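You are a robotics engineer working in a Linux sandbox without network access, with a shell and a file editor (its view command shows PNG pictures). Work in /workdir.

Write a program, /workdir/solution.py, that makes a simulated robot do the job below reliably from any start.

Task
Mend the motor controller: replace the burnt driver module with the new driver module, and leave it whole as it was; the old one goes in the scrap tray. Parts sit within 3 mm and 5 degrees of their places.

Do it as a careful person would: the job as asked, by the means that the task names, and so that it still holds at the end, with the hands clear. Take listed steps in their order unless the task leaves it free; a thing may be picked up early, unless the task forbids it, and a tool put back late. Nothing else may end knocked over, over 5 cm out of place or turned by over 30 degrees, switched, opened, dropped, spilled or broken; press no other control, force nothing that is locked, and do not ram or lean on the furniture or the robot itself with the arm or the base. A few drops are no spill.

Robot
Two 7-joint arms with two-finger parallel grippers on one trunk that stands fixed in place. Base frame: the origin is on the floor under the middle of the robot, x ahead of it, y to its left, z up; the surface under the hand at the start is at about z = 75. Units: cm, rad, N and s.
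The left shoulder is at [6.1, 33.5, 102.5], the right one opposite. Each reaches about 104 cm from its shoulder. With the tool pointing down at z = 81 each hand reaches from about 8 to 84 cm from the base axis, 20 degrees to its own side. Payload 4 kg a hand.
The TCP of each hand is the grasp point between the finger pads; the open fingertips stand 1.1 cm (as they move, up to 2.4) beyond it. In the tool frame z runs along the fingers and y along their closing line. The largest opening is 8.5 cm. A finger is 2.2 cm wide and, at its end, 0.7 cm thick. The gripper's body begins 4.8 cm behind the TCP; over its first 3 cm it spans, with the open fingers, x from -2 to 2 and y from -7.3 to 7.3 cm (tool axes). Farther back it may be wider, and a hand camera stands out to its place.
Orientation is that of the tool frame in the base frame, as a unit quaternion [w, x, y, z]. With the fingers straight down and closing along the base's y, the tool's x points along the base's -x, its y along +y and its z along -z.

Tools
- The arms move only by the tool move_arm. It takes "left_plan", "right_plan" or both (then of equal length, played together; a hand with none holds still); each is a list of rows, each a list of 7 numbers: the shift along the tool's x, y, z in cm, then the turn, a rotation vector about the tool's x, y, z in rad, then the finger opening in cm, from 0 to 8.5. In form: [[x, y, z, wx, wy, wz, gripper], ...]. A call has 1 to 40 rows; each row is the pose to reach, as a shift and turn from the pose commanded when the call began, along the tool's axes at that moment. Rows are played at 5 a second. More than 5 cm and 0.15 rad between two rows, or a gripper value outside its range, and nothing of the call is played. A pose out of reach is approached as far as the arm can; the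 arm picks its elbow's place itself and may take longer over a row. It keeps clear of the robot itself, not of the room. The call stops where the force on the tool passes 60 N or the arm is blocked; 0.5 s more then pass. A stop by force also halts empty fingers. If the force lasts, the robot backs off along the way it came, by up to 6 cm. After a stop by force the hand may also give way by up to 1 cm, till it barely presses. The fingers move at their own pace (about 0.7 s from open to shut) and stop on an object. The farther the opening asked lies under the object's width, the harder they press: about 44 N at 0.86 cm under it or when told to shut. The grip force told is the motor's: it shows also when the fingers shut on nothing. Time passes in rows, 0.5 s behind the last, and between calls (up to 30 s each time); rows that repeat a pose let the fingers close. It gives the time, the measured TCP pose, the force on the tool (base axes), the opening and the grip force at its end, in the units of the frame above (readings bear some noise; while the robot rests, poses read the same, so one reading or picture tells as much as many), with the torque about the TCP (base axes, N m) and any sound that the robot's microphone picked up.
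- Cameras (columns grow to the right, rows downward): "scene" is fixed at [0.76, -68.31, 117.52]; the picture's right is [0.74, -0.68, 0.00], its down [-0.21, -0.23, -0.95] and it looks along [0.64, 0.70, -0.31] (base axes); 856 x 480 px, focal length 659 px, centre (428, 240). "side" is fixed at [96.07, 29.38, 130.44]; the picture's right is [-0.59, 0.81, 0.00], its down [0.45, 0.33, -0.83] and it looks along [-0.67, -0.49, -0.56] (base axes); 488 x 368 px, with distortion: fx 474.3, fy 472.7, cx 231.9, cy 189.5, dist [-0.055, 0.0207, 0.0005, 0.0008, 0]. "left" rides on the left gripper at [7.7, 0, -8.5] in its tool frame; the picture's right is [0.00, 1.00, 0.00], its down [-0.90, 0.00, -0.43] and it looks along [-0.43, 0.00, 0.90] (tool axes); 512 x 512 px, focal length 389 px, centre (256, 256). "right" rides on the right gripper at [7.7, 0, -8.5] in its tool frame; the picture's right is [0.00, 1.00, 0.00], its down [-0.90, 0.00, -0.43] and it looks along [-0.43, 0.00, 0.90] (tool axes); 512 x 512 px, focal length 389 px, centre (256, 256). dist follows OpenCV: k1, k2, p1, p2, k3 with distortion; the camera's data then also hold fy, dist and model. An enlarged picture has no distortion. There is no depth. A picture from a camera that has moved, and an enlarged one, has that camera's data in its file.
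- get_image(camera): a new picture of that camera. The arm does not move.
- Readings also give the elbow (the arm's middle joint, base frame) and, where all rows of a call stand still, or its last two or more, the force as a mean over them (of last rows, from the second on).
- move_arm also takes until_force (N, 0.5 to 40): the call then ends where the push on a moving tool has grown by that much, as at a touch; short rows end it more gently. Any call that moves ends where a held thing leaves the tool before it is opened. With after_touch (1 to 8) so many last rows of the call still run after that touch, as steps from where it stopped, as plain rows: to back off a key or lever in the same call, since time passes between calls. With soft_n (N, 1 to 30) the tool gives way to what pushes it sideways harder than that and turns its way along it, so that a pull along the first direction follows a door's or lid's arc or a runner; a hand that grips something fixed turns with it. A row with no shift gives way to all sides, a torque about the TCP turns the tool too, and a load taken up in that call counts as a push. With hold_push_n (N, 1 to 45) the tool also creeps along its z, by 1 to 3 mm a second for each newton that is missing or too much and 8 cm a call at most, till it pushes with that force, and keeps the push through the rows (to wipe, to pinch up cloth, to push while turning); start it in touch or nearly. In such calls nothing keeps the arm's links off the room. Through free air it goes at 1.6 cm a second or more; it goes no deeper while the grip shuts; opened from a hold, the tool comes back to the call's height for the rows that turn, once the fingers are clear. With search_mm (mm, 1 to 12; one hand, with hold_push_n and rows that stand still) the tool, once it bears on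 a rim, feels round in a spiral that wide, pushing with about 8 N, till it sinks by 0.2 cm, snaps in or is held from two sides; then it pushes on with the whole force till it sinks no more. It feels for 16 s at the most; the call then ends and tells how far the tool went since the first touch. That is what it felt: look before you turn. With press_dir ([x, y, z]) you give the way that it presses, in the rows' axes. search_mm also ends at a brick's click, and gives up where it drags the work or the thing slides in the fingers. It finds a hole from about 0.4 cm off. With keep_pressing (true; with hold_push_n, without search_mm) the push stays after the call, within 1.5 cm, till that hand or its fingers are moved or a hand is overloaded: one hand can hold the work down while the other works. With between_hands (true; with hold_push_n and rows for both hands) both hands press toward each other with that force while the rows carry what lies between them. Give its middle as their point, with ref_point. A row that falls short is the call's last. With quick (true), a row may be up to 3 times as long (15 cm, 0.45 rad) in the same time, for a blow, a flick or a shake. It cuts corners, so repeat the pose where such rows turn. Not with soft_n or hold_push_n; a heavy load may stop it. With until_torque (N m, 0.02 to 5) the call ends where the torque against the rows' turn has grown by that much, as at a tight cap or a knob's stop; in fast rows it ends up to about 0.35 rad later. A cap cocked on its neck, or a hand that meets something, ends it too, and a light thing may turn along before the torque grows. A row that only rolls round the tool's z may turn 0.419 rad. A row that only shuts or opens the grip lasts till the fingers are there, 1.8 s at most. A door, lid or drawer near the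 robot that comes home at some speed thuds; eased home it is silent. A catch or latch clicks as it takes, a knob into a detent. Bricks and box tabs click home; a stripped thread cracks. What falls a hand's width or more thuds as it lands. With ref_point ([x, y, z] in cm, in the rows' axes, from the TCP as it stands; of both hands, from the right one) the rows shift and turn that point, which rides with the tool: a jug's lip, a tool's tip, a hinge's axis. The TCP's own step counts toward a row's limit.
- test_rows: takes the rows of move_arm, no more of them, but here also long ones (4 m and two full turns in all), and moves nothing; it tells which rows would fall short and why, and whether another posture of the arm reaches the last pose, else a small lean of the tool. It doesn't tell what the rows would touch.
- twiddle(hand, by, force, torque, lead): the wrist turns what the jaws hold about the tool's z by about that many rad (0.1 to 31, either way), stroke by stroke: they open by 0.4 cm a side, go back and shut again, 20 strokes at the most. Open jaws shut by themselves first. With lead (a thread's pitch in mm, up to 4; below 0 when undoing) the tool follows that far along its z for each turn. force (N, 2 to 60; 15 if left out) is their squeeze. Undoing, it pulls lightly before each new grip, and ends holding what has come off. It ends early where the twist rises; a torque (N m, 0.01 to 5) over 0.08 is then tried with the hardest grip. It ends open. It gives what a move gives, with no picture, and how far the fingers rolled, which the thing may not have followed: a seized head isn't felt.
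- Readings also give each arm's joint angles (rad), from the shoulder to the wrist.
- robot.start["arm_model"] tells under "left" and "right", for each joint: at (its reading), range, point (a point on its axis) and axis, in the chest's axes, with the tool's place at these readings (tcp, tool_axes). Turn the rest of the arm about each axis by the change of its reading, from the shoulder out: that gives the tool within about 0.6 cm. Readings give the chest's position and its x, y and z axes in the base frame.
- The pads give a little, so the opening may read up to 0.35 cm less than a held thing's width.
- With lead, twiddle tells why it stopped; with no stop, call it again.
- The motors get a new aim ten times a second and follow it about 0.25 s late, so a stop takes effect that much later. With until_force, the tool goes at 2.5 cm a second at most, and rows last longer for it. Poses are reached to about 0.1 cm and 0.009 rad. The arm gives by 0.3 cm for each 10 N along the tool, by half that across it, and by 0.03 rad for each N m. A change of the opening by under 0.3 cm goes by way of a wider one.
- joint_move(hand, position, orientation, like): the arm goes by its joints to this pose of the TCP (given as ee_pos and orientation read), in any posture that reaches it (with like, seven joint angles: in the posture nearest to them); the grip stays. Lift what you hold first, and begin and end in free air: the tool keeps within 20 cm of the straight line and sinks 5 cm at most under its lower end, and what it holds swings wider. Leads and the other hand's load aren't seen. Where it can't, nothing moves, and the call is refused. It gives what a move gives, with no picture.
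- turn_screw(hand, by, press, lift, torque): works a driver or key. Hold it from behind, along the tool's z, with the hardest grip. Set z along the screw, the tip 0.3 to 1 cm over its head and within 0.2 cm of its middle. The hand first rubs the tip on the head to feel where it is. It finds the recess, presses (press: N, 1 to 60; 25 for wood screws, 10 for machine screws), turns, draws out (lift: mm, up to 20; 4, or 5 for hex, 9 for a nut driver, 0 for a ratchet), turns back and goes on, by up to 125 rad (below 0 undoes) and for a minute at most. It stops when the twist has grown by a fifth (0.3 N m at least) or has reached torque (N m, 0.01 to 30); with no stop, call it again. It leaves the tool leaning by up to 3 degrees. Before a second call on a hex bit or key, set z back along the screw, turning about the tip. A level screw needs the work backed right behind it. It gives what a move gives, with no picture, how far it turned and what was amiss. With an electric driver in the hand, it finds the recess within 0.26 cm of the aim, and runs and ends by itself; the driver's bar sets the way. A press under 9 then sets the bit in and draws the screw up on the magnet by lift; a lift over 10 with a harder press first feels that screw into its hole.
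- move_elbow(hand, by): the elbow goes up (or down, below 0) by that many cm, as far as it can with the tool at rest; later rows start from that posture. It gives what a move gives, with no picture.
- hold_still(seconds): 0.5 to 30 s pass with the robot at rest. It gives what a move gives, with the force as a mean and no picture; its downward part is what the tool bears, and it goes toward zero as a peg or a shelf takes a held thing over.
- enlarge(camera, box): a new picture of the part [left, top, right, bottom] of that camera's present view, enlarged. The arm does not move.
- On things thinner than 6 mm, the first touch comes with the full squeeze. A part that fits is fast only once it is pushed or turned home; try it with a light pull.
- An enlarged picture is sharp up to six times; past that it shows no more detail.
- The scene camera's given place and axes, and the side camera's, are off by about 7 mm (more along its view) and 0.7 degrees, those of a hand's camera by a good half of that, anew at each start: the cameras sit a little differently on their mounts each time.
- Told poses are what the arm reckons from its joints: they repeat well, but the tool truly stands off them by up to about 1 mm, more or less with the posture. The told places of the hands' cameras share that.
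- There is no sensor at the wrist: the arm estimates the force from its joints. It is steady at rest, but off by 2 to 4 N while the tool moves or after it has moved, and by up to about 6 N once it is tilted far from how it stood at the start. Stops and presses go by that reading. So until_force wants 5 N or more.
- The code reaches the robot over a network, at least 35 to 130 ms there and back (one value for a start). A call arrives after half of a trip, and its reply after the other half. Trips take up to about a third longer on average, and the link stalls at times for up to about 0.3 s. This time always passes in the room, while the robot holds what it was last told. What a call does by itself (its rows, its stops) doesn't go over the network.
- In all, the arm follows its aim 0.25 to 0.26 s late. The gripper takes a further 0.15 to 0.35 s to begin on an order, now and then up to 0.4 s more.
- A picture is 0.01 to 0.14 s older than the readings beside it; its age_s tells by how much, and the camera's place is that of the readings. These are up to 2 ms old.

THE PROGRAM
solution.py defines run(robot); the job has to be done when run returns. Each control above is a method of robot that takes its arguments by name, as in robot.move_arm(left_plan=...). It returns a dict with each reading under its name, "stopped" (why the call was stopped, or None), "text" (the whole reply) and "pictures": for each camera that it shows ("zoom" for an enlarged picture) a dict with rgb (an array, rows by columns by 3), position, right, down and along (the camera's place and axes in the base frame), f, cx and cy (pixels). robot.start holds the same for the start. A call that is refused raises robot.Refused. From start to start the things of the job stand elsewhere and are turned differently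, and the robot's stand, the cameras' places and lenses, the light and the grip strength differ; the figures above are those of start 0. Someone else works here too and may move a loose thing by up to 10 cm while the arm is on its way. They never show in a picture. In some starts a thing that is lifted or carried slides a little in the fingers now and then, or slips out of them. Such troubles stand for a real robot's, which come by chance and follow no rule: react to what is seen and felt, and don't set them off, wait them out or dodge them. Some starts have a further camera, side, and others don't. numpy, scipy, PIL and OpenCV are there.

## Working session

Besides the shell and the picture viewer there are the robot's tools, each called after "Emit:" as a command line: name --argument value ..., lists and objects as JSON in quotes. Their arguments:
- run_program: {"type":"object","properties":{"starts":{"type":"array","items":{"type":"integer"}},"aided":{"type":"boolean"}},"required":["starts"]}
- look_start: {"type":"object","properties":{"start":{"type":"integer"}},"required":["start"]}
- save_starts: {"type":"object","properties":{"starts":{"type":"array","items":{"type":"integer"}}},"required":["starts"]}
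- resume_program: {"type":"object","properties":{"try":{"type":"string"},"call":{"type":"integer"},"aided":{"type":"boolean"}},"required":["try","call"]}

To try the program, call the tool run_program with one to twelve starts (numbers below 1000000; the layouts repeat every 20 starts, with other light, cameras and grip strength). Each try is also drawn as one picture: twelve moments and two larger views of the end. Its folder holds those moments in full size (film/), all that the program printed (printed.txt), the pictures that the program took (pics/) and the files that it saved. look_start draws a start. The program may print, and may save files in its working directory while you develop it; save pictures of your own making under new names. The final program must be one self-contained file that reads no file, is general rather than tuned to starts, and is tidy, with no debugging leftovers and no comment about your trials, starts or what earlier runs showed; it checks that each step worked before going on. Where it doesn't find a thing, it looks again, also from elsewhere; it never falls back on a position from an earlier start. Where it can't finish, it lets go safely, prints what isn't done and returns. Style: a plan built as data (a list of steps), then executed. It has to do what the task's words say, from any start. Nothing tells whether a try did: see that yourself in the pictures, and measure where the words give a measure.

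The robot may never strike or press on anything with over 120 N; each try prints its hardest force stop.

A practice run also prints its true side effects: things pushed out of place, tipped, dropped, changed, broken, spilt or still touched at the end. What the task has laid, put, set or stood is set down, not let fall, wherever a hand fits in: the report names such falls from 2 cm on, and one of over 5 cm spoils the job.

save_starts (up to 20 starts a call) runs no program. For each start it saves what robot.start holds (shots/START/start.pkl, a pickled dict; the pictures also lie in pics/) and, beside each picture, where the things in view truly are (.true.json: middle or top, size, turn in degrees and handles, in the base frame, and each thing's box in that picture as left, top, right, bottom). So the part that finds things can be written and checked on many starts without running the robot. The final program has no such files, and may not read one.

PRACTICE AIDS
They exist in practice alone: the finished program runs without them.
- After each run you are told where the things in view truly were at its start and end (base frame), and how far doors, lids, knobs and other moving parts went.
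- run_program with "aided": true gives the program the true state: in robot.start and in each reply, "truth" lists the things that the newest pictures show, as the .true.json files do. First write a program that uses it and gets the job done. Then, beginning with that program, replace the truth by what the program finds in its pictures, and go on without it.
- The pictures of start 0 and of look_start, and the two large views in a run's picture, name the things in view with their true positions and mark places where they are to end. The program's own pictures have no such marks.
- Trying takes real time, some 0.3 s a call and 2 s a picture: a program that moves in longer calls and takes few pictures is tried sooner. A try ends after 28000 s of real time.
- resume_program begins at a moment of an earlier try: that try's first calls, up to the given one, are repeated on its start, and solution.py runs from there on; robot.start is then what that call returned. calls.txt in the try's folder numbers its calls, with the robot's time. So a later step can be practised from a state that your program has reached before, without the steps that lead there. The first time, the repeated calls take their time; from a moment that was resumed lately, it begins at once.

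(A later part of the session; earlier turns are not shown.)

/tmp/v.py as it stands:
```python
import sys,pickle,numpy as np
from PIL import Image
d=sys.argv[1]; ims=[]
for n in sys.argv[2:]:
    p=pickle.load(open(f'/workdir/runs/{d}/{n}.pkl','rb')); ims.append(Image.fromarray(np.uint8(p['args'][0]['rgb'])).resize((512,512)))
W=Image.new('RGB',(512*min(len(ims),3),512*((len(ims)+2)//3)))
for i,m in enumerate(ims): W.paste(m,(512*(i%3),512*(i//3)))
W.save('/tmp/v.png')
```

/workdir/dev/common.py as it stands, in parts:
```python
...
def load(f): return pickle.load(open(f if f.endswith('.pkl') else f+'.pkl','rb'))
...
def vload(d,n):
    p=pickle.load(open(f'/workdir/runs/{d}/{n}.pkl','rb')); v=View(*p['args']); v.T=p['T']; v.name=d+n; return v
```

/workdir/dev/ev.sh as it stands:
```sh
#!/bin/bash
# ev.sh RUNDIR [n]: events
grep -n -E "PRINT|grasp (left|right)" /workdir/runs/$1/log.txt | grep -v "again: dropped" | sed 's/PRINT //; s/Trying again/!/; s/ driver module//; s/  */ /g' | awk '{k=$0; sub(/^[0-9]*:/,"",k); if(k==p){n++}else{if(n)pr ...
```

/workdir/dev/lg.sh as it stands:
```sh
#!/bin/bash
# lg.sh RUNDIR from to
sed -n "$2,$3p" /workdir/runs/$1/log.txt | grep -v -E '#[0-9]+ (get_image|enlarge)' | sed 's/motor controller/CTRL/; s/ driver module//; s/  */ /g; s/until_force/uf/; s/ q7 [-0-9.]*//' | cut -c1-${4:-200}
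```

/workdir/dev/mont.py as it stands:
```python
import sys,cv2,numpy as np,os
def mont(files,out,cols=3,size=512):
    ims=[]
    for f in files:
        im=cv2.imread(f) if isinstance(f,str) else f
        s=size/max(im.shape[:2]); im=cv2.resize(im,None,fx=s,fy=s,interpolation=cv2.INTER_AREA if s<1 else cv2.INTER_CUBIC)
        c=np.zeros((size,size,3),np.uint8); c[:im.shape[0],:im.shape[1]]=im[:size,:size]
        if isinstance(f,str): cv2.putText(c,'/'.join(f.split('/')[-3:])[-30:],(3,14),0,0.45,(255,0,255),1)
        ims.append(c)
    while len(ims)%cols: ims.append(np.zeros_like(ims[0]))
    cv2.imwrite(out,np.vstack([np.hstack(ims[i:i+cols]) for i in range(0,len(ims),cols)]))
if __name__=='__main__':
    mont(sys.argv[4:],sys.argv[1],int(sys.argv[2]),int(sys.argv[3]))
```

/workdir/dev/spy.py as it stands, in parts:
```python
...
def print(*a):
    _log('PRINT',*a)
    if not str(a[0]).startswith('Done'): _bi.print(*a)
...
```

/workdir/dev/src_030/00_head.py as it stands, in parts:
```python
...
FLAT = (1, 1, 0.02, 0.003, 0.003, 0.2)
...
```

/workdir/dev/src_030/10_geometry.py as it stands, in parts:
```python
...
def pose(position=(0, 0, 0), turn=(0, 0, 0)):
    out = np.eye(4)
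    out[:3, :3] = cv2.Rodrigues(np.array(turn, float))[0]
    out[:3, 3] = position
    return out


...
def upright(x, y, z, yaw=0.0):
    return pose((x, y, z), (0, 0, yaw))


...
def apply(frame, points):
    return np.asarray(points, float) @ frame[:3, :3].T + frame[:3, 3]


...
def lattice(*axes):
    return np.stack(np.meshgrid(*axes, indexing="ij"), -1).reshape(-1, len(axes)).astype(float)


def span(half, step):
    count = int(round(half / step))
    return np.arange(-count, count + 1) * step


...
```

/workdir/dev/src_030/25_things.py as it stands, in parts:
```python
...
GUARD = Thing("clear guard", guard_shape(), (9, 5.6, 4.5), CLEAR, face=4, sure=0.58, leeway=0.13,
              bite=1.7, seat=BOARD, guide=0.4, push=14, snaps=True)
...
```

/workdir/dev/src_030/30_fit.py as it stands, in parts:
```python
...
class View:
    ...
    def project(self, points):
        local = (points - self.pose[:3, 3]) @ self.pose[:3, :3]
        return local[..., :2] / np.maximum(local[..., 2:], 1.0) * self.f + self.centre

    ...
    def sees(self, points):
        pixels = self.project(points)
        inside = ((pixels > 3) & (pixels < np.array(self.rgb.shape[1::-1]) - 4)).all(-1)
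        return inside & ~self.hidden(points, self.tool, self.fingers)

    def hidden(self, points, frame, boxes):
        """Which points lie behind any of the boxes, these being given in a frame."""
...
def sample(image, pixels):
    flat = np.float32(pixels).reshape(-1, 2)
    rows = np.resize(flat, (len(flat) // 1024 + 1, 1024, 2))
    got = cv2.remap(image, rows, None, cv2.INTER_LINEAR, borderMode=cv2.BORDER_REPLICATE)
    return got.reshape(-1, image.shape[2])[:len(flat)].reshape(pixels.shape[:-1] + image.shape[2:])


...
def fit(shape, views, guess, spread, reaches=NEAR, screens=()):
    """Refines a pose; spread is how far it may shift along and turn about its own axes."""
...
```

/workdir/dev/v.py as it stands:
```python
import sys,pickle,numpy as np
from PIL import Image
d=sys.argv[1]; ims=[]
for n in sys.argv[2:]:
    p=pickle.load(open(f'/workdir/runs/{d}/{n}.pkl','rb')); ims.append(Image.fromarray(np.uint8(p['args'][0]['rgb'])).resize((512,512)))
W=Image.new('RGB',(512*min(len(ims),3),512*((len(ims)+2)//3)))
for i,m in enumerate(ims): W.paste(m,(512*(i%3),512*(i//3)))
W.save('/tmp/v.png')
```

```bash
cd /workdir && dev/ev.sh 031_start303; n=$(grep -n "held thing left" runs/031_start303/log.txt | head -1 | cut -d: -f1); dev/lg.sh 031_start303 $((n-6)) $((n+110)) 190 | awk '{k=$0; sub(/#[0-9]+/,"",k); if(substr(k,1,12)==p && k~/test_rows/){n++}else{if(n)print "   (+" n " more)"; print; n=0}; p=substr(k,1,12)}'
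```

```text
54: grasp left 5.6 True regrasps 0.0 leans 0 0
88:Done: the clear guard aside on the bench.
96: grasp left 3.2 True regrasps 0.0 leans 0 0
130:Done: the heat sink aside on the bench.
138: grasp left 3.0 True regrasps 0.0 leans 0 0
157:!: stopped in row 9 (left hand): the held thing left the tool.
188: grasp left 3.0 True regrasps 0.0 leans 0 0
231:Done: the burnt into the scrap tray.
241: grasp left 3.0 True regrasps 0.0 leans 0 0
282:Done: the new onto its seat.
292: grasp left 3.2 True regrasps 0.0 leans 0 0
328:Done: the heat sink onto its seat.
349: grasp left 5.6 False regrasps 1.0 leans 60 -30
397: grasp left 5.6 False regrasps 0.0 leans -30 60
432:!: the place for the clear guard is out of reach.
   (+2 more)
485:Giving up: it failed time after time.
486:Not done: the clear guard onto its seat.
 #86 l 3 [ 0.02 0.01 -3.42 -0. 0. 0. 2. ] -> [56.42, 8.49, 84.63] F [1.8, 1.4, -0.8] gap 3.0 t 129.9 
 * burnt [56.4, 8.5, 82.5] -90.0 0
 fit_held burnt v087 score 0.98 [56.44 8.49 81.48 y-90.5 t1.3] moved 0.12 0.030 err [ 0.04 -0.03 -0.12] y-0.5 (t0)
PUT_IN_TRAY
 #88 test_rows every row is in reach
 #89 l 9 [-14.31 1.81 -0.25 0. 0.02 0. 2. ] -> [54.74, 22.28, 84.76] F [0.2, -0.5, 0.0] gap 2.0 t 132.9 stopped in row 9 (left hand): the held thing left the tool; the commanded pose is now 
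 * burnt [55.7, 14.5, 79.4] -90.0 0
PRINT Trying again: stopped in row 9 (left hand): the held thing left the tool.
RECOVER
 #90 l 3 [0. 0. 0. 0. 0. 0. 2.] -> [54.74, 22.25, 84.75] F [0.2, -0.5, -0.2] gap 2.0 t 134.1 
 #91 l 3 [0. 0. 0. 0. 0. 0. 4.6] -> [54.74, 22.25, 84.75] F [0.3, -0.4, -0.2] gap 4.6 t 135.9 
 #92 l 3 [ 0.05 -0.01 -2.21 -0. -0. -0. 4.6 ] -> [54.77, 22.24, 86.99] F [1.6, 1.9, 0.1] gap 4.6 t 137.2 
 #93 l 3 [0. 0. 0. 0. 0. 0. 8.5] -> [54.77, 22.25, 86.98] F [1.2, 2.0, 0.2] gap 8.48 t 139.0 
ADVANCE burnt into the scrap tray
 fit_flat burnt ['v094', 'v095'] score 0.22 [52.97 20.41 74.96 y-96.6 t0.0] moved 2.58 0.107 err [-2.73 5.91 -3.54] y-6.6 (t0)
 #96 l 12 [-0.03 0.02 -0.03 -0.02 -0.02 1.36 8.5 ] -> [54.78, 22.26, 87.03] F [0.5, 0.9, 0.0] gap 8.48 t 142.5 
 fit_tumbled burnt ['v094', 'v095', 'v097', 'v098'] score 0.34 [53.33 19.98 78.56 y8.5 t22.5] moved 4.50 1.786 err [-2.31 5.82 -0.01] y-81.5 (t0)
 #99 l 8 [ -2.85 -0.55 -20.97 0.01 0.18 -0.1 8.5 ] -> [57.62, 22.22, 108.01] F [-0.6, -1.5, 1.1] gap 8.48 t 152.7 
 cand burnt v100 [('[56.46 14.48 74.96 y180.0 t0.0]', 1.1), ('[44.40 1.80 74.96 y85.6 t0.0]', 0.93), ('[53.01 13.86 74.96 y89.6 t0.0]', 0.72)]
 #101 l 13 [-0.42 -6.97 21.32 0.11 -0.16 -1.27 8.5 ] -> [56.48, 14.58, 86.85] F [0.7, 0.4, 0.3] gap 8.48 t 157.2 
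 fit_flat burnt ['v102', 'v103'] score 0.58 [55.42 15.21 74.96 y179.3 t0.0] moved 1.27 0.012 err [-0.28 0.71 -3.54] y89.3 (t0)
 #104 l 12 [ 0.07 0.02 -0.12 0. 0. 1.37 8.5 ] -> [56.47, 14.59, 87.06] F [1.4, -0.4, -0.6] gap 8.48 t 160.7 
 fit_tumbled burnt ['v102', 'v103', 'v105', 'v106'] score 0.94 [55.77 14.51 78.46 y89.5 t1.2] moved 3.57 1.578 err [ 0.05 0. -0.04] y-0.5 (t0)
 stands_out 0.62
 stands_out -0.31
 stands_out 0.55
 stands_out -0.12
CHOOSE_GRASP burnt into the scrap tray
 #107 test_rows every row is in reach
 grasp left 3.0 True regrasps 0.0 leans 0 0
 #108 l 12 [ 0.72 0.06 0.09 -0. -0. -1.36 4.6 ] -> [55.72, 14.51, 87.01] F [0.4, 0.3, -0.8] gap 4.6 t 172.2 
 #109 l 15 [ 0.04 -0.06 5.49 0. 0.01 0. 4.6 ] {'uf': 7.0} -> [55.82, 14.49, 81.47] F [0.5, 0.6, 2.9] gap 4.6 t 175.8 
 fit_flat burnt ['v110'] score 0.84 [55.70 14.51 78.49 y-90.5 t0.1] moved 0.07 0.003 err [ 0. 0.01 -0.01] y-0.5 (t0)
 #111 l 2 [-0.04 0.11 -0.1 0. -0. 0. 4.6 ] {'uf': 7.0} -> [55.72, 14.52, 81.58] F [-1.3, 0.0, 1.2] gap 4.6 t 177.1 
 #112 l 2 [ 0.01 0.01 0.04 0. -0. -0. 4.6 ] {'uf': 7.0} -> [55.69, 14.49, 81.48] F [-1.6, -0.1, 1.8] gap 4.6 t 178.1 
 #113 l 2 [-0.02 -0.02 -0.06 -0.01 0. -0. 4.6 ] {'uf': 7.0} -> [55.73, 14.51, 81.59] F [-0.7, -0.1, 0.8] gap 4.6 t 179.1 
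 #114 l 3 [0. 0. 0. 0. 0. 0. 2.] -> [55.73, 14.51, 81.58] F [-0.8, 0.3, 0.8] gap 3.0 t 181.0 
 #115 l 7 [ 0. 0.01 -1.2 -0. -0. 0. 2. ] {'uf': 30} -> [55.7, 14.53, 82.79] F [-0.3, 1.0, -0.6] gap 3.0 t 183.0 
 * burnt [55.7, 14.5, 80.7] -90.0 1
 #116 l 2 [ 0. 0. -1.81 0. 0. 0. 2. ] -> [55.69, 14.48, 84.62] F [-0.8, -0.5, -1.1] gap 3.0 t 184.0 
 * burnt [55.7, 14.5, 82.5] -90.0 1
 fit_held burnt v117 score 0.95 [55.69 14.50 81.52 y-90.2 t1.1] moved 0.07 0.024 err [-0.01 -0.02 -0.08] y-0.2 (t1)
PUT_IN_TRAY
 #118 test_rows every row is in reach
 #119 l 6 [-8.3 0.96 -0.14 0. 0.02 0. 2. ] -> [54.8, 22.9, 84.72] F [1.1, -0.2, -0.6] gap 3.0 t 186.3 
 * burnt [54.8, 22.8, 82.6] -91.0 1
 fit_held burnt v120 score 0.97 [54.82 22.84 81.58 y-90.4 t0.1] moved 0.01 0.001 err [ 0.02 0.04 -0.12] y0.6 (t1)
 fit_flat scrap tray ['v120'] score 0.97 [54.62 22.82 74.97 y9.7 t0.0] moved 0.19 0.005 err [ 0.02 -0.08 -0.03] y-0.3 (t0)
 #121 l 12 [-0.08 0.2 4.21 0. 0. 0. 2. ] {'uf': 7.00195121152819} -> [54.63, 22.78, 80.5] F [0.9, 1.1, 1.3] gap 3.0 t 189.7 
 * burnt [54.6, 22.8, 78.3] -91.0 1
 fit_held burnt v122 score 1.00 [54.66 22.77 77.39 y-90.4 t0.3] moved 0.00 0.000 err [ 0.05 -0.03 -0.11] y0.6 (t1)
 fit_flat scrap tray ['v122'] score 0.72 [54.77 22.97 74.96 y8.1 t0.1] moved 0.21 0.028 err [ 0.17 0.06 -0.04] y-1.9 (t0)
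 #123 l 2 [-0.2 -0.13 0.03 -0.01 -0. 0.03 2. ] {'uf': 7.001944115486834} -> [54.77, 23.01, 80.46] F [-0.4, 0.7, -0.3] gap 3.0 t 191.1 
 * burnt [54.8, 23.0, 78.3] -92.0 1
 #124 l 2 [ 0.04 -0.01 0.03 0.01 -0. 0. 2. ] {'uf': 7.001944115486834} -> [54.77, 22.97, 80.45] F [0.6, 0.9, -0.9] gap 3.0 t 192.1 
 #125 l 31 [-0.08 0.01 3.51 -0. -0. -0. 2. ] {'uf': 7.002029632636492} -> [54.76, 23.01, 78.47] F [-0.2, -0.1, 2.0] gap 3.0 t 196.9 stopped in row 21 (left hand): the force on the tool chang
 * burnt [54.8, 23.0, 76.3] -92.0 2
 #126 l 3 [0. 0. 0. 0. 0. 0. 4.6] -> [54.76, 23.01, 78.47] F [-0.1, 0.0, 1.0] gap 4.6 t 198.8 
 * burnt [54.8, 22.9, 76.3] -92.0 0
 #127 l 6 [ 0.2 -0.02 -8.49 -0. -0. -0. 4.6 ] -> [54.78, 22.95, 86.93] F [-0.3, 0.2, -1.2] gap 4.6 t 200.6 
 #128 l 3 [0. 0. 0. 0. 0. 0. 8.5] -> [54.78, 22.95, 86.92] F [0.1, 0.0, -0.9] gap 8.48 t 202.4 
ADVANCE burnt into the scrap tray
 #129 l 2 [-0.01 0.01 -0.04 -0. -0.02 -0.04 8.5 ] -> [54.78, 22.96, 86.99] F [1.3, 0.8, -0.1] gap 8.48 t 203.4 
 fit_flat burnt ['v130', 'v131'] score 0.96 [54.78 22.91 75.36 y-92.4 t0.1] moved 0.06 0.005 err [-0.02 0.01 -0.04] y-0.4 (t0)
 stands_out 0.63
 stands_out 0.00
PRINT Done: the burnt into the scrap tray.
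ADVANCE new onto its seat
 #132 l 8 [20.66 10.56 0.09 0. -0. -0. 8.5 ] -> [44.14, 2.29, 86.83] F [-1.2, 1.3, -0.2] gap 8.48 t 206.2 
 fit_flat new ['v133', 'v134'] score 0.95 [43.96 2.28 74.96 y-1.0 t0.1] moved 0.20 0.009 err [ 0.06 -0.02 -0.04] y-0.0 (t0)
 stands_out 1.00
 stands_out 0.98
CHOOSE_GRASP new onto its seat
 #135 test_rows every row is in reach
 grasp left 3.0 True regrasps 0.0 leans 0 0
 #136 l 13 [-0.02 0.21 -0.15 -0.01 0. -1.55 4.6 ] -> [43.97, 2.31, 86.99] F [0.5, 0.2, -1.0] gap 4.6 t 210.1 
 #137 l 24 [0.02 0.03 8.97 0. 0. 0. 4.6 ] {'uf': 7.0} -> [43.95, 2.36, 78.04] F [1.1, 1.1, 0.9] gap 4.6 t 215.6 
 fit_flat new ['v138'] score 0.98 [44.02 2.29 74.95 y-1.2 t0.0] moved 0.07 0.004 err [ 0.12 -0.01 -0.05] y-0.2 (t0)
 #139 l 2 [ 0.01 0.05 -0. 0. -0.01 0. 4.6 ] {'uf': 7.0} -> [43.96, 2.26, 78.06] F [0.2, 1.0, 0.8] gap 4.6 t 216.8 
 #140 l 2 [ 0.06 -0.03 0.06 -0. 0.01 0. 4.6 ] {'uf': 7.0} -> [44.08, 2.32, 77.95] F [0.1, 0.8, -0.5] gap 4.6 t 217.9 
 #141 l 2 [-0.06 0.03 -0.05 -0. -0. -0. 4.6 ] {'uf': 7.0} -> [43.98, 2.34, 77.97] F [0.8, 0.0, 1.4] gap 4.6 t 218.9 
 #142 l 3 [0. 0. 0. 0. 0. 0. 2.] -> [44.0, 2.33, 78.0] F [1.0, 0.1, 2.2] gap 3.0 t 220.7 
 #143 l 7 [-0. 0. -1.2 -0. 0. 0. 2. ] {'uf': 30} -> [44.01, 2.29, 79.18] F [0.7, 0.2, 0.1] gap 3.0 t 222.7 
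 * new [44.0, 2.3, 77.1] -1.0 0
 #144 l 4 [-0.01 0. -5.42 -0. 0. 0. 2. ] -> [44.01, 2.31, 84.65] F [1.2, 0.7, -1.0] gap 3.0 t 224.1 
 * new [43.9, 2.3, 82.5] -1.0 0
 fit_held new v145 score 0.96 [43.94 2.30 81.53 y-1.2 t0.5] moved 0.12 0.009 err [ 0.05 0. -0.07] y-0.2 (t0)
PUT_ON_SEAT
 #146 l 14 [12.34 -6.33 -0.03 -0.01 0.01 1.55 2. ] -> [56.4, 8.39, 84.62] F [0.5, -2.7, -1.4] gap 3.0 t 227.9 
 * new [56.4, 8.4, 82.5] -90.0 0
 fit_held new v147 score 0.99 [56.43 8.45 81.52 y-89.7 t0.0] moved 0.02 0.005 err [ 0.03 -0.05 -0.08] y0.3 (t1)
 fit_flat CTRL ['v147'] score 1.00 [56.48 8.52 74.94 y-90.1 t0.1] moved 0.06 0.002 err [ 0.08 0.01 -0.06] y-0.1 (t0)
 #148 l 8 [-0.09 -0.05 2.68 0. 0. 0.01 2. ] {'uf': 7.000322703139186} -> [56.5, 8.4, 81.97] F [2.5, -0.8, -0.5] gap 3.0 t 230.6 
 * new [56.5, 8.4, 79.8] -90.0 1
 fit_held new v149 score 1.00 [56.49 8.41 78.88 y-90.2 t0.1] moved 0.01 0.001 err [-0.01 0.01 -0.12] y-0.2 (t1)
```

```bash
cd /workdir && grep -n "clear guard" runs/031_start303/log.txt | cut -c1-190 | sed 's/  */ /g' | head -50; dev/lg.sh 031_start303 329 420 190 | awk '{k=$0; sub(/#[0-9]+/,"",k); if(substr(k,1,12)==p && k~/test_rows/){n++}else{if(n)print "   (+" n " more)"; print; n=0}; p=substr(k,1,12)}'
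```

```text
27:ADVANCE clear guard aside on the bench
31: fit in locate clear guard score 0.73 moved 0.03 0.003
32:CHOOSE_GRASP clear guard aside on the bench
64: * clear guard [56.5, 8.5, 80.1] -90.0 0
66: * clear guard [56.6, 8.4, 85.6] -90.0 0
68: fit_held clear guard v042 score 0.63 [56.57 8.38 83.35 y-90.2 t0.2] moved 0.06 0.004 err [-0.03 -0.01 0. ] y-0.2 (t0)
72: * clear guard [46.9, -13.0, 85.4] -90.0 0
74: fit_held clear guard v045 score 0.68 [46.92 -13.04 83.19 y-90.2 t0.1] moved 0.02 0.007 err [ 0.02 -0.04 -0.06] y-0.2 (t0)
76: * clear guard [47.0, -12.9, 78.7] -90.0 0
78: fit_held clear guard v047 score 0.70 [47.05 -12.92 76.48 y-90.2 t0.1] moved 0.01 0.001 err [ 0.05 -0.02 0.03] y-0.2 (t0)
80: * clear guard [47.0, -12.9, 77.3] -90.0 0
84:ADVANCE clear guard aside on the bench
87: fit_flat clear guard ['v052', 'v053'] score 0.77 [47.08 -12.91 74.94 y-90.6 t0.1] moved 0.15 0.007 err [ 0.08 -0.01 -0.01] y-0.6 (t0)
88:PRINT Done: the clear guard aside on the bench.
329:ADVANCE clear guard onto its seat
331: * clear guard [41.4, -8.7, 77.2] -89.0 0
334: fit_flat clear guard ['v180', 'v181'] score 0.27 [47.61 -11.70 74.93 y-89.5 t0.1] moved 1.31 0.018 err [ 6.22 -3. -0.02] y-0.5 (t0)
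338: fit_tumbled clear guard ['v180', 'v181', 'v183', 'v184'] score 0.27 [48.54 -11.70 79.13 y82.7 t17.7] moved 4.59 3.025 err [ 7.24 -2.33 4.07] y-8.3 (t0)
341: cand clear guard v186 [('[41.50 -8.79 74.95 y90.4 t0.0]', 1.26), ('[42.91 -7.11 74.96 y2.5 t0.0]', 0.65)]
346: fit_flat clear guard ['v189', 'v190'] score 0.74 [41.40 -8.72 74.92 y90.5 t0.1] moved 0.13 0.002 err [-0. -0.02 -0.03] y-0.5 (t0)
347:CHOOSE_GRASP clear guard onto its seat
354: fit in follow clear guard score 0.67 moved 0.07 0.005
359: * clear guard [41.4, -8.7, 78.3] -89.0 0
361: * clear guard [41.4, -8.7, 90.8] -89.0 0
363: fit_held clear guard v201 score 0.62 [41.51 -8.70 92.94 y-89.4 t179.4] moved 0.04 0.003 err [ 0.09 -0.02 -0.11] y-0.4 (t0)
367: * clear guard [41.4, -5.6, 88.9] -89.0 61
369: * clear guard [51.2, -16.9, 88.9] -132.0 60
371: * clear guard [51.8, -14.6, 89.3] -43.0 90
373: * clear guard [51.8, -14.6, 89.3] -37.0 90
374: fit_held clear guard v206 score 0.57 [50.33 -16.14 89.29 y-67.3 t90.2] moved 0.02 0.004 err [ 0.04 0.12 -0.01] y-30.3 (t90)
376: * clear guard [52.4, -15.5, 81.0] 43.0 90
378: fit_held clear guard v208 score 0.57 [50.96 -17.12 80.99 y6.7 t89.8] moved 0.01 0.001 err [ 0.08 0.04 -0.01] y-36.3 (t90)
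380: * clear guard [52.4, -15.5, 79.5] 46.0 90
382: * clear guard [52.4, -15.5, 79.5] -133.0 90
385:ADVANCE clear guard onto its seat
390: fit_flat clear guard ['v215', 'v216'] score 0.24 [50.86 -17.13 79.47 y-0.4 t0.1] moved 0.10 0.006 err [-1.53 -1.63 2.22] y-47.4 (t90)
394: fit_tumbled clear guard ['v215', 'v216', 'v218', 'v219'] score 0.74 [54.01 -13.85 79.52 y129.0 t90.0] moved 4.50 3.141 err [ 0.09 -0.01 0.02] y82.0 (t90)
395:CHOOSE_GRASP clear guard onto its seat
402: fit in follow clear guard score 0.79 moved 0.05 0.003
406: * clear guard [52.5, -15.5, 79.5] -38.0 90
408: * clear guard [52.5, -15.5, 80.5] -14.0 90
410: * clear guard [52.5, -15.6, 87.4] 1.0 90
412: * clear guard [52.5, -15.5, 87.4] -2.0 90
413: fit_held clear guard v230 score 0.77 [54.07 -13.81 87.42 y-4.0 t90.1] moved 0.10 0.009 err [0.04 0.04 0.01] y-2.0 (t90)
416: * clear guard [52.5, -15.5, 87.4] -13.0 90
432:PRINT Trying again: the place for the clear guard is out of reach.
435: * clear guard [52.5, -15.5, 87.4] -15.0 90
437:ADVANCE clear guard onto its seat
453: * clear guard [52.5, -15.5, 87.4] -14.0 90
456:PRINT Trying again: the place for the clear guard is out of reach.
ADVANCE clear guard onto its seat
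 #179 l 8 [21.33 9.39 0.16 0. -0.01 -0. 8.5 ] -> [47.09, -12.9, 86.83] F [1.1, 1.0, -1.9] gap 8.48 t 279.1 
 * clear guard [41.4, -8.7, 77.2] -89.0 0
 fit_flat clear guard ['v180', 'v181'] score 0.27 [47.61 -11.70 74.93 y-89.5 t0.1] moved 1.31 0.018 err [ 6.22 -3. -0.02] y-0.5 (t0)
 #182 l 12 [ 0.03 0.02 -0.15 -0. 0.01 1.37 8.5 ] -> [47.08, -12.85, 87.03] F [1.9, -0.2, 0.3] gap 8.48 t 282.7 
 fit_tumbled clear guard ['v180', 'v181', 'v183', 'v184'] score 0.27 [48.54 -11.70 79.13 y82.7 t17.7] moved 4.59 3.025 err [ 7.24 -2.33 4.07] y-8.3 (t0)
 #185 l 8 [ -0.16 2.93 -20.93 0.01 0.18 -0.1 8.5 ] -> [46.72, -9.97, 108.0] F [-0.2, 0.8, -0.9] gap 8.48 t 303.8 
 cand clear guard v186 [('[41.50 -8.79 74.95 y90.4 t0.0]', 1.26), ('[42.91 -7.11 74.96 y2.5 t0.0]', 0.65)]
 #187 l 2 [ 0.15 0.26 0.03 -0. -0. -0. 8.5 ] -> [46.57, -9.74, 108.0] F [0.7, 0.5, -1.4] gap 8.48 t 306.8 
 #188 l 13 [ 0.76 2.36 21.52 0.12 -0.15 -1.27 8.5 ] -> [41.32, -8.8, 86.91] F [0.7, 1.4, -0.8] gap 8.48 t 310.0 
 fit_flat clear guard ['v189', 'v190'] score 0.74 [41.40 -8.72 74.92 y90.5 t0.1] moved 0.13 0.002 err [-0. -0.02 -0.03] y-0.5 (t0)
CHOOSE_GRASP clear guard onto its seat
 #191 test_rows every row is in reach
 grasp left 5.6 False regrasps 1.0 leans 60 -30
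 #192 l 2 [-3.32 -0.02 -0.06 0. -0. -0.01 7.2 ] -> [41.4, -5.54, 86.99] F [1.9, 0.6, 0.3] gap 7.2 t 312.3 
 #193 l 10 [-0.01 0.02 0.03 0. 1.06 0. 7.2 ] -> [41.41, -5.49, 86.97] F [-2.7, 1.1, 3.1] gap 7.2 t 314.9 
 #194 l 21 [-6.88 -0.01 3.99 -0. -0. 0. 7.2 ] {'uf': 10.499380820427342} -> [41.42, -5.49, 78.99] F [-0.2, -0.1, 3.8] gap 7.2 t 319.8 
 fit in follow clear guard score 0.67 moved 0.07 0.005
 #196 l 2 [-0.1 0.06 -0. -0. -0. -0.01 7.2 ] {'uf': 10.51810717624204} -> [41.37, -5.5, 78.91] F [0.2, -0.3, 3.6] gap 7.2 t 321.0 
 #197 l 2 [ 0.05 -0.01 0.03 0.01 0.01 -0. 7.2 ] {'uf': 10.51810717624204} -> [41.4, -5.52, 78.95] F [-0.7, 0.4, 2.9] gap 7.2 t 322.0 
 #198 l 3 [0. 0. 0. 0. 0. 0. 4.6] -> [41.41, -5.51, 78.95] F [-0.4, 1.0, 3.7] gap 5.6 t 323.6 
 #199 l 6 [ 0.87 0. -0.5 0. -0. -0. 4.6 ] {'uf': 30} -> [41.42, -5.52, 79.98] F [-0.4, 0.3, 0.9] gap 5.6 t 325.4 
 * clear guard [41.4, -8.7, 78.3] -89.0 0
 #200 l 8 [10.86 0.04 -6.25 -0. 0. -0. 4.6 ] -> [41.42, -5.48, 92.49] F [1.0, 0.2, 2.7] gap 5.6 t 327.7 
 * clear guard [41.4, -8.7, 90.8] -89.0 0
 fit_held clear guard v201 score 0.62 [41.51 -8.70 92.94 y-89.4 t179.4] moved 0.04 0.003 err [ 0.09 -0.02 -0.11] y-0.4 (t0)
PUT_ON_BENCH
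 #202 test_rows every row is in reach
 #203 l 10 [-0. 0. 0. 0.01 -1.06 0. 4.6 ] -> [41.38, -5.51, 92.53] F [1.2, 2.6, -0.9] gap 5.6 t 331.1 
 * clear guard [41.4, -5.6, 88.9] -89.0 61
 #204 l 9 [11.51 -9.6 -0.07 0. 0.01 0.75 4.6 ] -> [51.24, -16.78, 92.51] F [0.9, 0.8, -1.1] gap 5.6 t 333.5 
 * clear guard [51.2, -16.9, 88.9] -132.0 60
 #205 l 6 [-0.32 1.13 0.01 0.01 -0.53 0. 4.6 ] -> [50.57, -15.83, 92.49] F [-0.2, -0.7, -0.6] gap 5.6 t 335.3 
 * clear guard [51.8, -14.6, 89.3] -43.0 90
 * clear guard [51.8, -14.6, 89.3] -37.0 90
 fit_held clear guard v206 score 0.57 [50.33 -16.14 89.29 y-67.3 t90.2] moved 0.02 0.004 err [ 0.04 0.12 -0.01] y-30.3 (t90)
 #207 l 23 [ 4.43 -1.11 7.07 -0.01 -0. -0. 4.6 ] {'uf': 7.936179332614097} -> [51.22, -16.81, 84.15] F [0.0, -0.7, -0.9] gap 5.6 t 340.9 
 * clear guard [52.4, -15.5, 81.0] 43.0 90
 fit_held clear guard v208 score 0.57 [50.96 -17.12 80.99 y6.7 t89.8] moved 0.01 0.001 err [ 0.08 0.04 -0.01] y-36.3 (t90)
 #209 l 27 [ 1.52 0. 2.62 -0. -0. -0. 4.6 ] {'uf': 7.947678893813148} -> [51.23, -16.84, 82.69] F [0.2, -1.3, 1.1] gap 5.6 t 345.6 stopped in row 19 (left hand): the force on the tool change
 * clear guard [52.4, -15.5, 79.5] 46.0 90
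 #210 l 3 [0. 0. 0. 0. 0. 0. 7.2] -> [51.22, -16.84, 82.69] F [0.0, -1.1, 0.8] gap 7.2 t 347.2 
 * clear guard [52.4, -15.5, 79.5] -133.0 90
 #211 l 5 [-3.15 -0. -5.42 -0. 0. -0. 7.2 ] -> [51.19, -16.79, 88.96] F [1.7, -1.3, 0.7] gap 7.2 t 348.8 
 #212 l 3 [0. 0. 0. 0. 0. 0. 8.5] -> [51.19, -16.79, 88.96] F [1.5, -1.6, 0.8] gap 8.52 t 350.4 
ADVANCE clear guard onto its seat
 #213 l 6 [-0. -0. -0. -0. 0.53 -0. 8.5 ] -> [51.24, -16.82, 89.0] F [-0.1, -0.6, -0.6] gap 8.52 t 352.4 
 #214 l 7 [-1.81 -0.01 0.04 -0. 0. -0.74 8.5 ] -> [52.47, -15.53, 88.95] F [1.4, -1.1, -1.3] gap 8.52 t 354.4 
 fit_flat clear guard ['v215', 'v216'] score 0.24 [50.86 -17.13 79.47 y-0.4 t0.1] moved 0.10 0.006 err [-1.53 -1.63 2.22] y-47.4 (t90)
 #217 l 12 [-0.09 -0.03 -0.03 0. -0. 1.37 8.5 ] -> [52.49, -15.43, 88.94] F [0.3, -0.4, -0.2] gap 8.52 t 357.9 
 fit_tumbled clear guard ['v215', 'v216', 'v218', 'v219'] score 0.74 [54.01 -13.85 79.52 y129.0 t90.0] moved 4.50 3.141 err [ 0.09 -0.01 0.02] y82.0 (t90)
CHOOSE_GRASP clear guard onto its seat
 #220 test_rows every row is in reach
 grasp left 5.6 False regrasps 0.0 leans -30 60
 #221 l 6 [ 1.51 -1.14 -0.11 -0. -0. -0.62 7.2 ] -> [51.23, -16.87, 89.06] F [-0.7, 0.5, -0.4] gap 7.2 t 377.9 
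 #222 l 6 [-0.11 0.29 0.03 0. -0.52 -0.01 7.2 ] -> [51.03, -16.56, 88.97] F [1.5, 0.8, 0.2] gap 7.2 t 379.8 
 #223 l 17 [ 3.19 -0.35 5.38 0. 0. -0. 7.2 ] {'uf': 7.936727364010243} -> [51.29, -16.82, 82.75] F [1.3, -0.2, 1.2] gap 7.2 t 383.8 
 fit in follow clear guard score 0.79 moved 0.05 0.003
 #225 l 2 [ 0.05 0.05 -0.01 0. 0. 0. 7.2 ] {'uf': 7.929253334328935} -> [51.24, -16.81, 82.73] F [2.0, -0.7, 0.0] gap 7.2 t 385.0 
 #226 l 2 [ 0.01 0.01 0.03 -0. 0. 0. 7.2 ] {'uf': 7.929253334328935} -> [51.24, -16.84, 82.74] F [2.0, -1.9, -0.4] gap 7.2 t 386.0 
 #227 l 3 [0. 0. 0. 0. 0. 0. 4.6] -> [51.24, -16.9, 82.72] F [1.5, -1.4, 0.6] gap 5.6 t 387.8 
 * clear guard [52.5, -15.5, 79.5] -38.0 90
 #228 l 6 [-0.49 0. -0.87 0. 0. -0. 4.6 ] {'uf': 30} -> [51.24, -16.89, 83.69] F [1.3, -0.7, -0.3] gap 5.6 t 389.6 
 * clear guard [52.5, -15.5, 80.5] -14.0 90
 #229 l 6 [-4.37 -0. -7.66 0. 0. -0. 4.6 ] -> [51.2, -16.9, 90.67] F [1.6, -0.2, -0.6] gap 5.6 t 391.3 
 * clear guard [52.5, -15.6, 87.4] 1.0 90
 * clear guard [52.5, -15.5, 87.4] -2.0 90
 fit_held clear guard v230 score 0.77 [54.07 -13.81 87.42 y-4.0 t90.1] moved 0.10 0.009 err [0.04 0.04 0.01] y-2.0 (t90)
PUT_ON_BENCH
 #231 test_rows left hand would fall short: row 1 (row 1: the arm would meet the other arm; short by 1.9 cm and 0.0 rad; another posture of the ar
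 * clear guard [52.5, -15.5, 87.4] -13.0 90
 #232 test_rows left hand would fall short: row 1 (row 1: the arm would meet the other arm; short by 1.9 cm and 0.0 rad; another posture of the ar
```

```bash
cd /workdir && python dev/v.py 031_start303 v186 v189 v190; ls runs/031_start303/film; grep -h "would fall short" runs/0[1-3]*/log.txt | sed 's/.*(row [0-9]*: //; s/;.*//' | sort | uniq -c | sort -rn | head; grep -l "other arm" runs/0*/log.txt
```

```text
00_0s.png
01_24s.png
02_41s.png
03_64s.png
04_84s.png
05_113s.png
06_136s.png
07_183s.png
08_223s.png
09_283s.png
10_341s.png
11_435s.png
    224 joint 4 at its end (1 is at the shoulder)
     64 the arm would meet the other arm
runs/031_start303/log.txt
```

View /tmp/v.png

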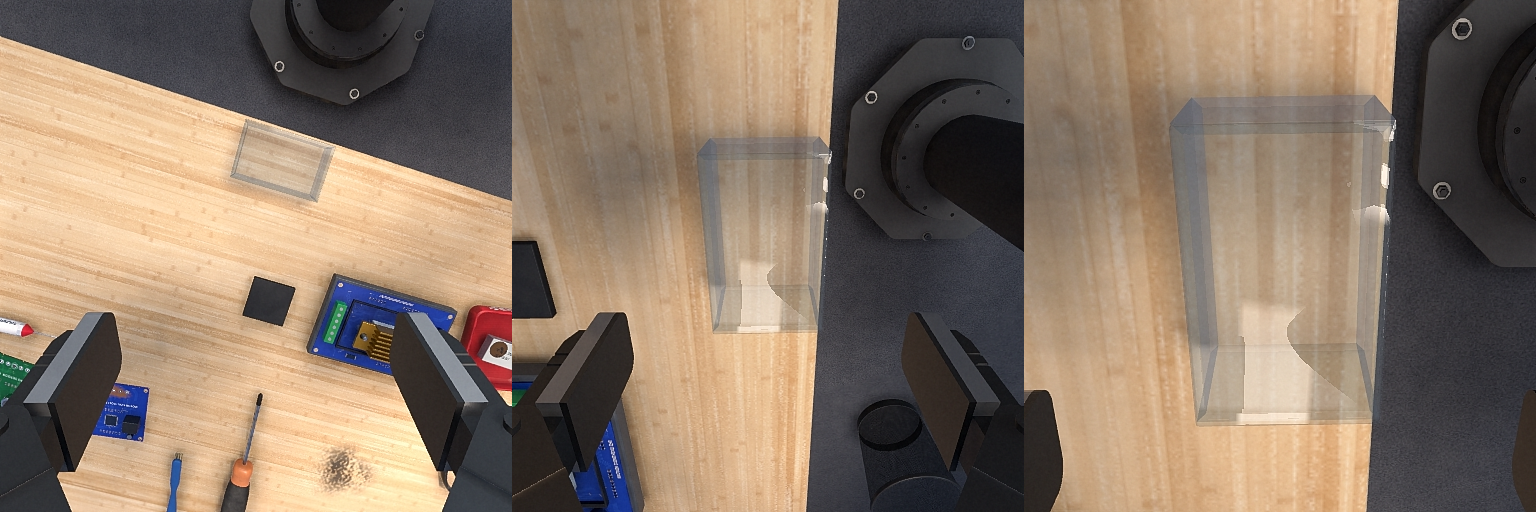

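View /workdir/runs/031_start303/film.png

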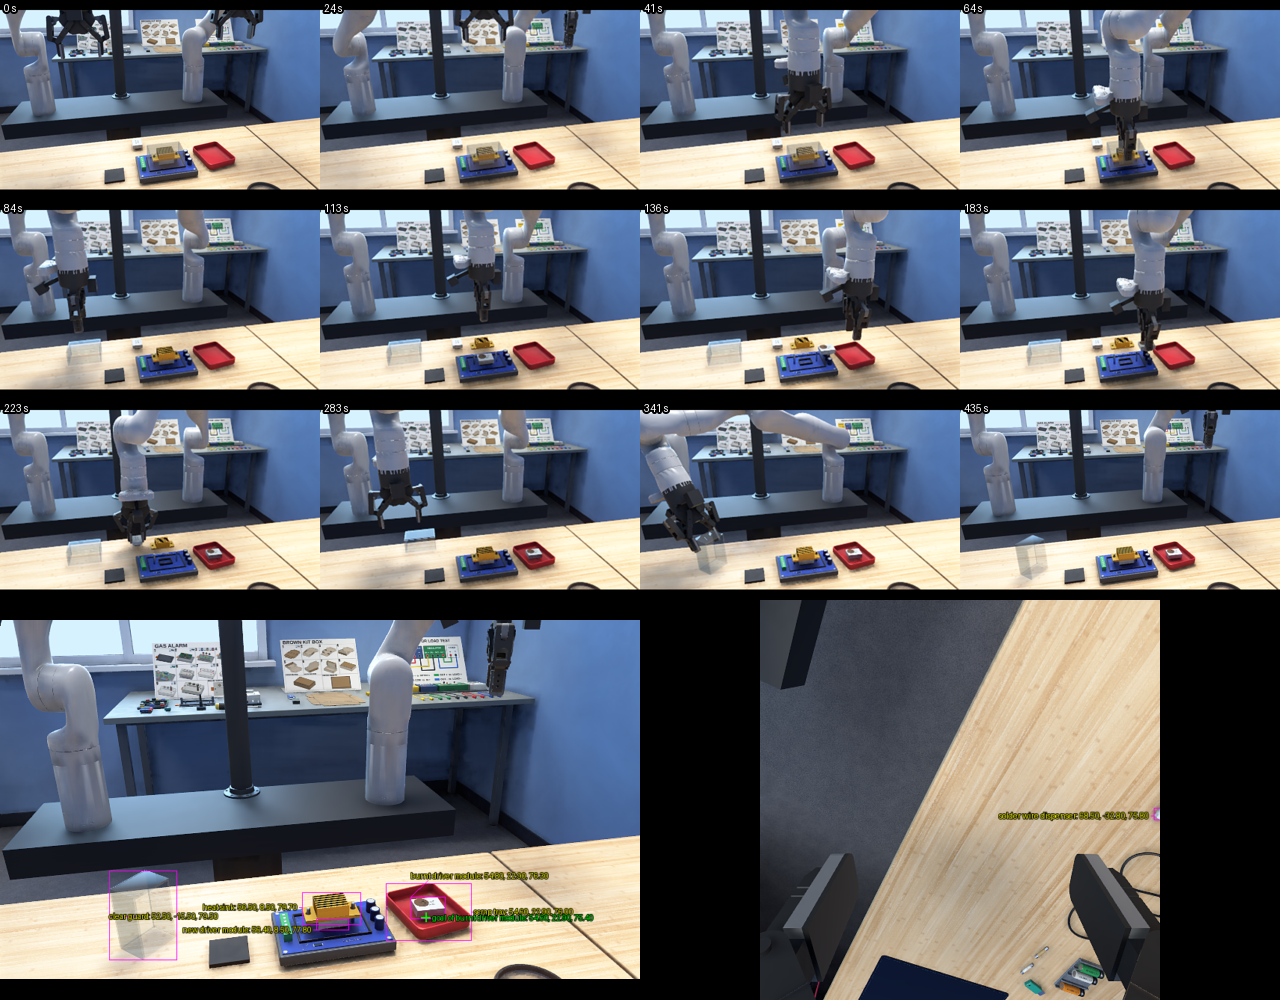

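```bash
cd /workdir && nproc && cat > dev/gcases.py <<'E'
exec(open('/workdir/dev/common.py').read())
import re
cases=[]
for f in sorted(glob.glob('/workdir/runs/0[1-9]*/log.txt')):
    d=f.split('/')[-2]; log=open(f).read()
    for m in re.finditer(r"fit_(flat|tumbled) (clear guard|heat sink|new driver module|burnt driver module) \[('v.*?)\] score (\S+) \[(\S+) (\S+) (\S+) y(\S+) t(\S+)\]",log):
        vs=re.findall(r'v\d+',m[3])
        if len(vs)<2 or not os.path.exists(f'/workdir/runs/{d}/{vs[0]}.pkl'): continue
        if m[1]=='flat' and m[2]!='clear guard': continue
        T=pickle.load(open(f'/workdir/runs/{d}/{vs[-1]}.pkl','rb'))['T']
        if m[2] not in T: continue
        c=re.findall(r"fit_flat motor controller .*? \[(\S+) (\S+) (\S+) y(\S+) t",log[:m.start()])[-1]
        cases.append(dict(d=d,kind=m[1],name=m[2],vs=vs,score=float(m[4]),pose=[float(m[k]) for k in range(5,10)],true=T[m[2]],ctrl=list(map(float,c))))
pickle.dump(cases,open('/workdir/dev/cases.pkl','wb'))
from collections import Counter
print(Counter((c['kind'],c['name']) for c in cases)); print(cases[-1]['true'])
for k in range(900,960,1):
    if os.path.exists(f'/workdir/shots/{k}/start.pkl'):
        S=pickle.load(open(f'/workdir/shots/{k}/start.pkl','rb'))
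        globals().setdefault('A',[]).append(np.r_[S['left_ee_pos'],S['right_ee_pos'],S['left_elbow'],S['right_elbow']])
        for c in ('scene','side'):
            if c in S['pictures']: globals().setdefault('C',[]).append(S['pictures'][c]['position'])
print(np.min(A,0)); print(np.max(A,0)); C=np.array(C)
for p in ((38,40),(30,55)): print(p, np.sort(norm(np.c_[C[:,0]-p[0],abs(C[:,1])-p[1]],axis=1))[:5])
E
python dev/gcases.py
```

```text
2
Counter({('flat', 'clear guard'): 283, ('tumbled', 'burnt driver module'): 218, ('tumbled', 'clear guard'): 188, ('tumbled', 'new driver module'): 112, ('tumbled', 'heat sink'): 88})
{'name': 'clear guard', 'centre': [52.4, -15.5, 79.5], 'size': [9.0, 5.6, 4.5], 'yaw': -133.0, 'tilt': 90, 'foot_top_z': [75.0, 84.0]}
[ 40.54   4.03  99.24  37.33 -40.68  99.37  14.4   23.02 132.3   15.68 -51.6  135.12]
[ 53.22  43.09 110.11  53.9   -3.12 110.05  29.79  50.8  143.7   29.91 -18.88 143.31]
(38, 40) [21.892 22.379 25.925 26.022 26.171]
(30, 55) [ 9.313  9.417 13.398 18.96  19.222]
```

```bash
cd /workdir && cat > dev/way.py <<'E'
exec(open('/workdir/dev/common.py').read())
cases=[c for c in load('/workdir/dev/cases') if c['name']=='clear guard' and c['score']>0.45]
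def design(views,poses):
    frame=poses[0]
    lid, *walls = GUARD.shape.slabs
    across = span(12, 0.15)
    cells = lattice(across, across, [0]) + apply(frame, GUARD.middle)
    cells[:, 2] = apply(frame, GUARD.corners)[:, 2].min() - 0.1
    out=[]
    for view in views:
        t=sample(view.tints, view.project(cells))
        maps = np.column_stack([view.hidden(cells, way, [lid]) for way in poses]+[sum(view.hidden(cells, frame, [wall]) for wall in walls), t])
        out.append(np.float32(np.where(view.sees(cells)[:, None], maps, np.nan).reshape(len(across), -1, 6)))
    return out
D=[]
for c in cases:
    t=c['true']
    if 5<t['tilt']<175 or abs(t['centre'][2]-77.25)>0.7: continue
    V=[vload(c['d'],n) for n in c['vs']]
    f=upright(*t['centre'],np.radians(t['yaw']))@pose(-GUARD.middle)
    if norm(f[:2,3]-c['pose'][:2])>1: continue
    f,s=fit(GUARD.shape,V,f,FLAT)
    D.append((c['d'],c['vs'],t['tilt'],design(V,[f,f@pose(2*GUARD.middle,(math.pi,0,0))])))
pickle.dump(D,open('/tmp/way.pkl','wb')); print(len(D),sum(d[2]>90 for d in D))
E
python dev/way.py; cat > /tmp/w2.py <<'E'
import pickle,numpy as np
np.set_printoptions(precision=3,suppress=True,linewidth=190)
D=pickle.load(open('/tmp/way.pkl','rb'))
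def est(M,dark=None,irls=0,clip=0.3,w=(1,1,0)):
    st=[]
    for m in M:
        m=m.copy()
        if dark is not None: m[m[...,5]<dark]=np.nan
        m=np.dstack([m[...,:3],m[...,3:]@np.float32(w)])
        st+=[s.reshape(-1,4) for s in (m[3:]-m[:-3],m[:,3:]-m[:,:-3])]
    s=np.nan_to_num(np.concatenate(st)); s=s[s[:,:3].any(1)]
    y=np.clip(s[:,3],-clip,clip); wt=np.ones(len(y))
    for k in range(irls+1):
        b=np.linalg.lstsq(s[:,:3]*wt[:,None],y*wt,rcond=None)[0]
        wt=1/np.sqrt(1+((y-s[:,:3]@b)/0.04)**2)
    return b
for name,k in dict(now={},dark=dict(dark=-0.7),irls=dict(irls=5),both=dict(dark=-0.7,irls=5)).items():
    B=np.array([est(d[3],**k) for d in D]); up=np.array([d[2]<90 for d in D]); z=B[:,1]-B[:,0]
    print(name,'up: lowest',np.sort(z[up])[:8],'med %.3f'%np.median(z[up]),'| down: highest',np.sort(z[~up])[::-1][:8],'pane',np.percentile(B[:,2],[0,50,100]))
    print('   ',[(D[i][0],D[i][1][0]) for i in np.flatnonzero(up)[np.argsort(z[up])[:4]]])
E
python /tmp/w2.py
```

```text
126 5
now up: lowest [-0.036  0.002  0.016  0.017  0.018  0.019  0.021  0.022] med 0.057 | down: highest [-0.043 -0.079 -0.089 -0.092 -0.133] pane [-0.124 -0.097 -0.024]
    [('031_start303', 'v189'), ('013_start5', 'v037'), ('017_start11', 'v453'), ('020_start43', 'v052')]
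dark up: lowest [-0.004  0.017  0.018  0.019  0.021  0.022  0.023  0.026] med 0.058 | down: highest [-0.045 -0.055 -0.086 -0.09  -0.136] pane [-0.124 -0.097 -0.036]
    [('013_start5', 'v037'), ('020_start43', 'v052'), ('019_start23', 'v102'), ('017_start11', 'v453')]
irls up: lowest [0.001 0.012 0.014 0.014 0.015 0.016 0.016 0.017] med 0.048 | down: highest [-0.023 -0.079 -0.083 -0.101 -0.144] pane [-0.131 -0.098 -0.018]
    [('031_start303', 'v189'), ('021_start113', 'v171'), ('020_start43', 'v052'), ('022_start118', 'v171')]
both up: lowest [0.004 0.014 0.014 0.016 0.016 0.017 0.017 0.019] med 0.048 | down: highest [-0.028 -0.076 -0.077 -0.081 -0.145] pane [-0.131 -0.098 -0.032]
    [('013_start5', 'v037'), ('020_start43', 'v052'), ('022_start118', 'v171'), ('020_start43', 'v163')]
```

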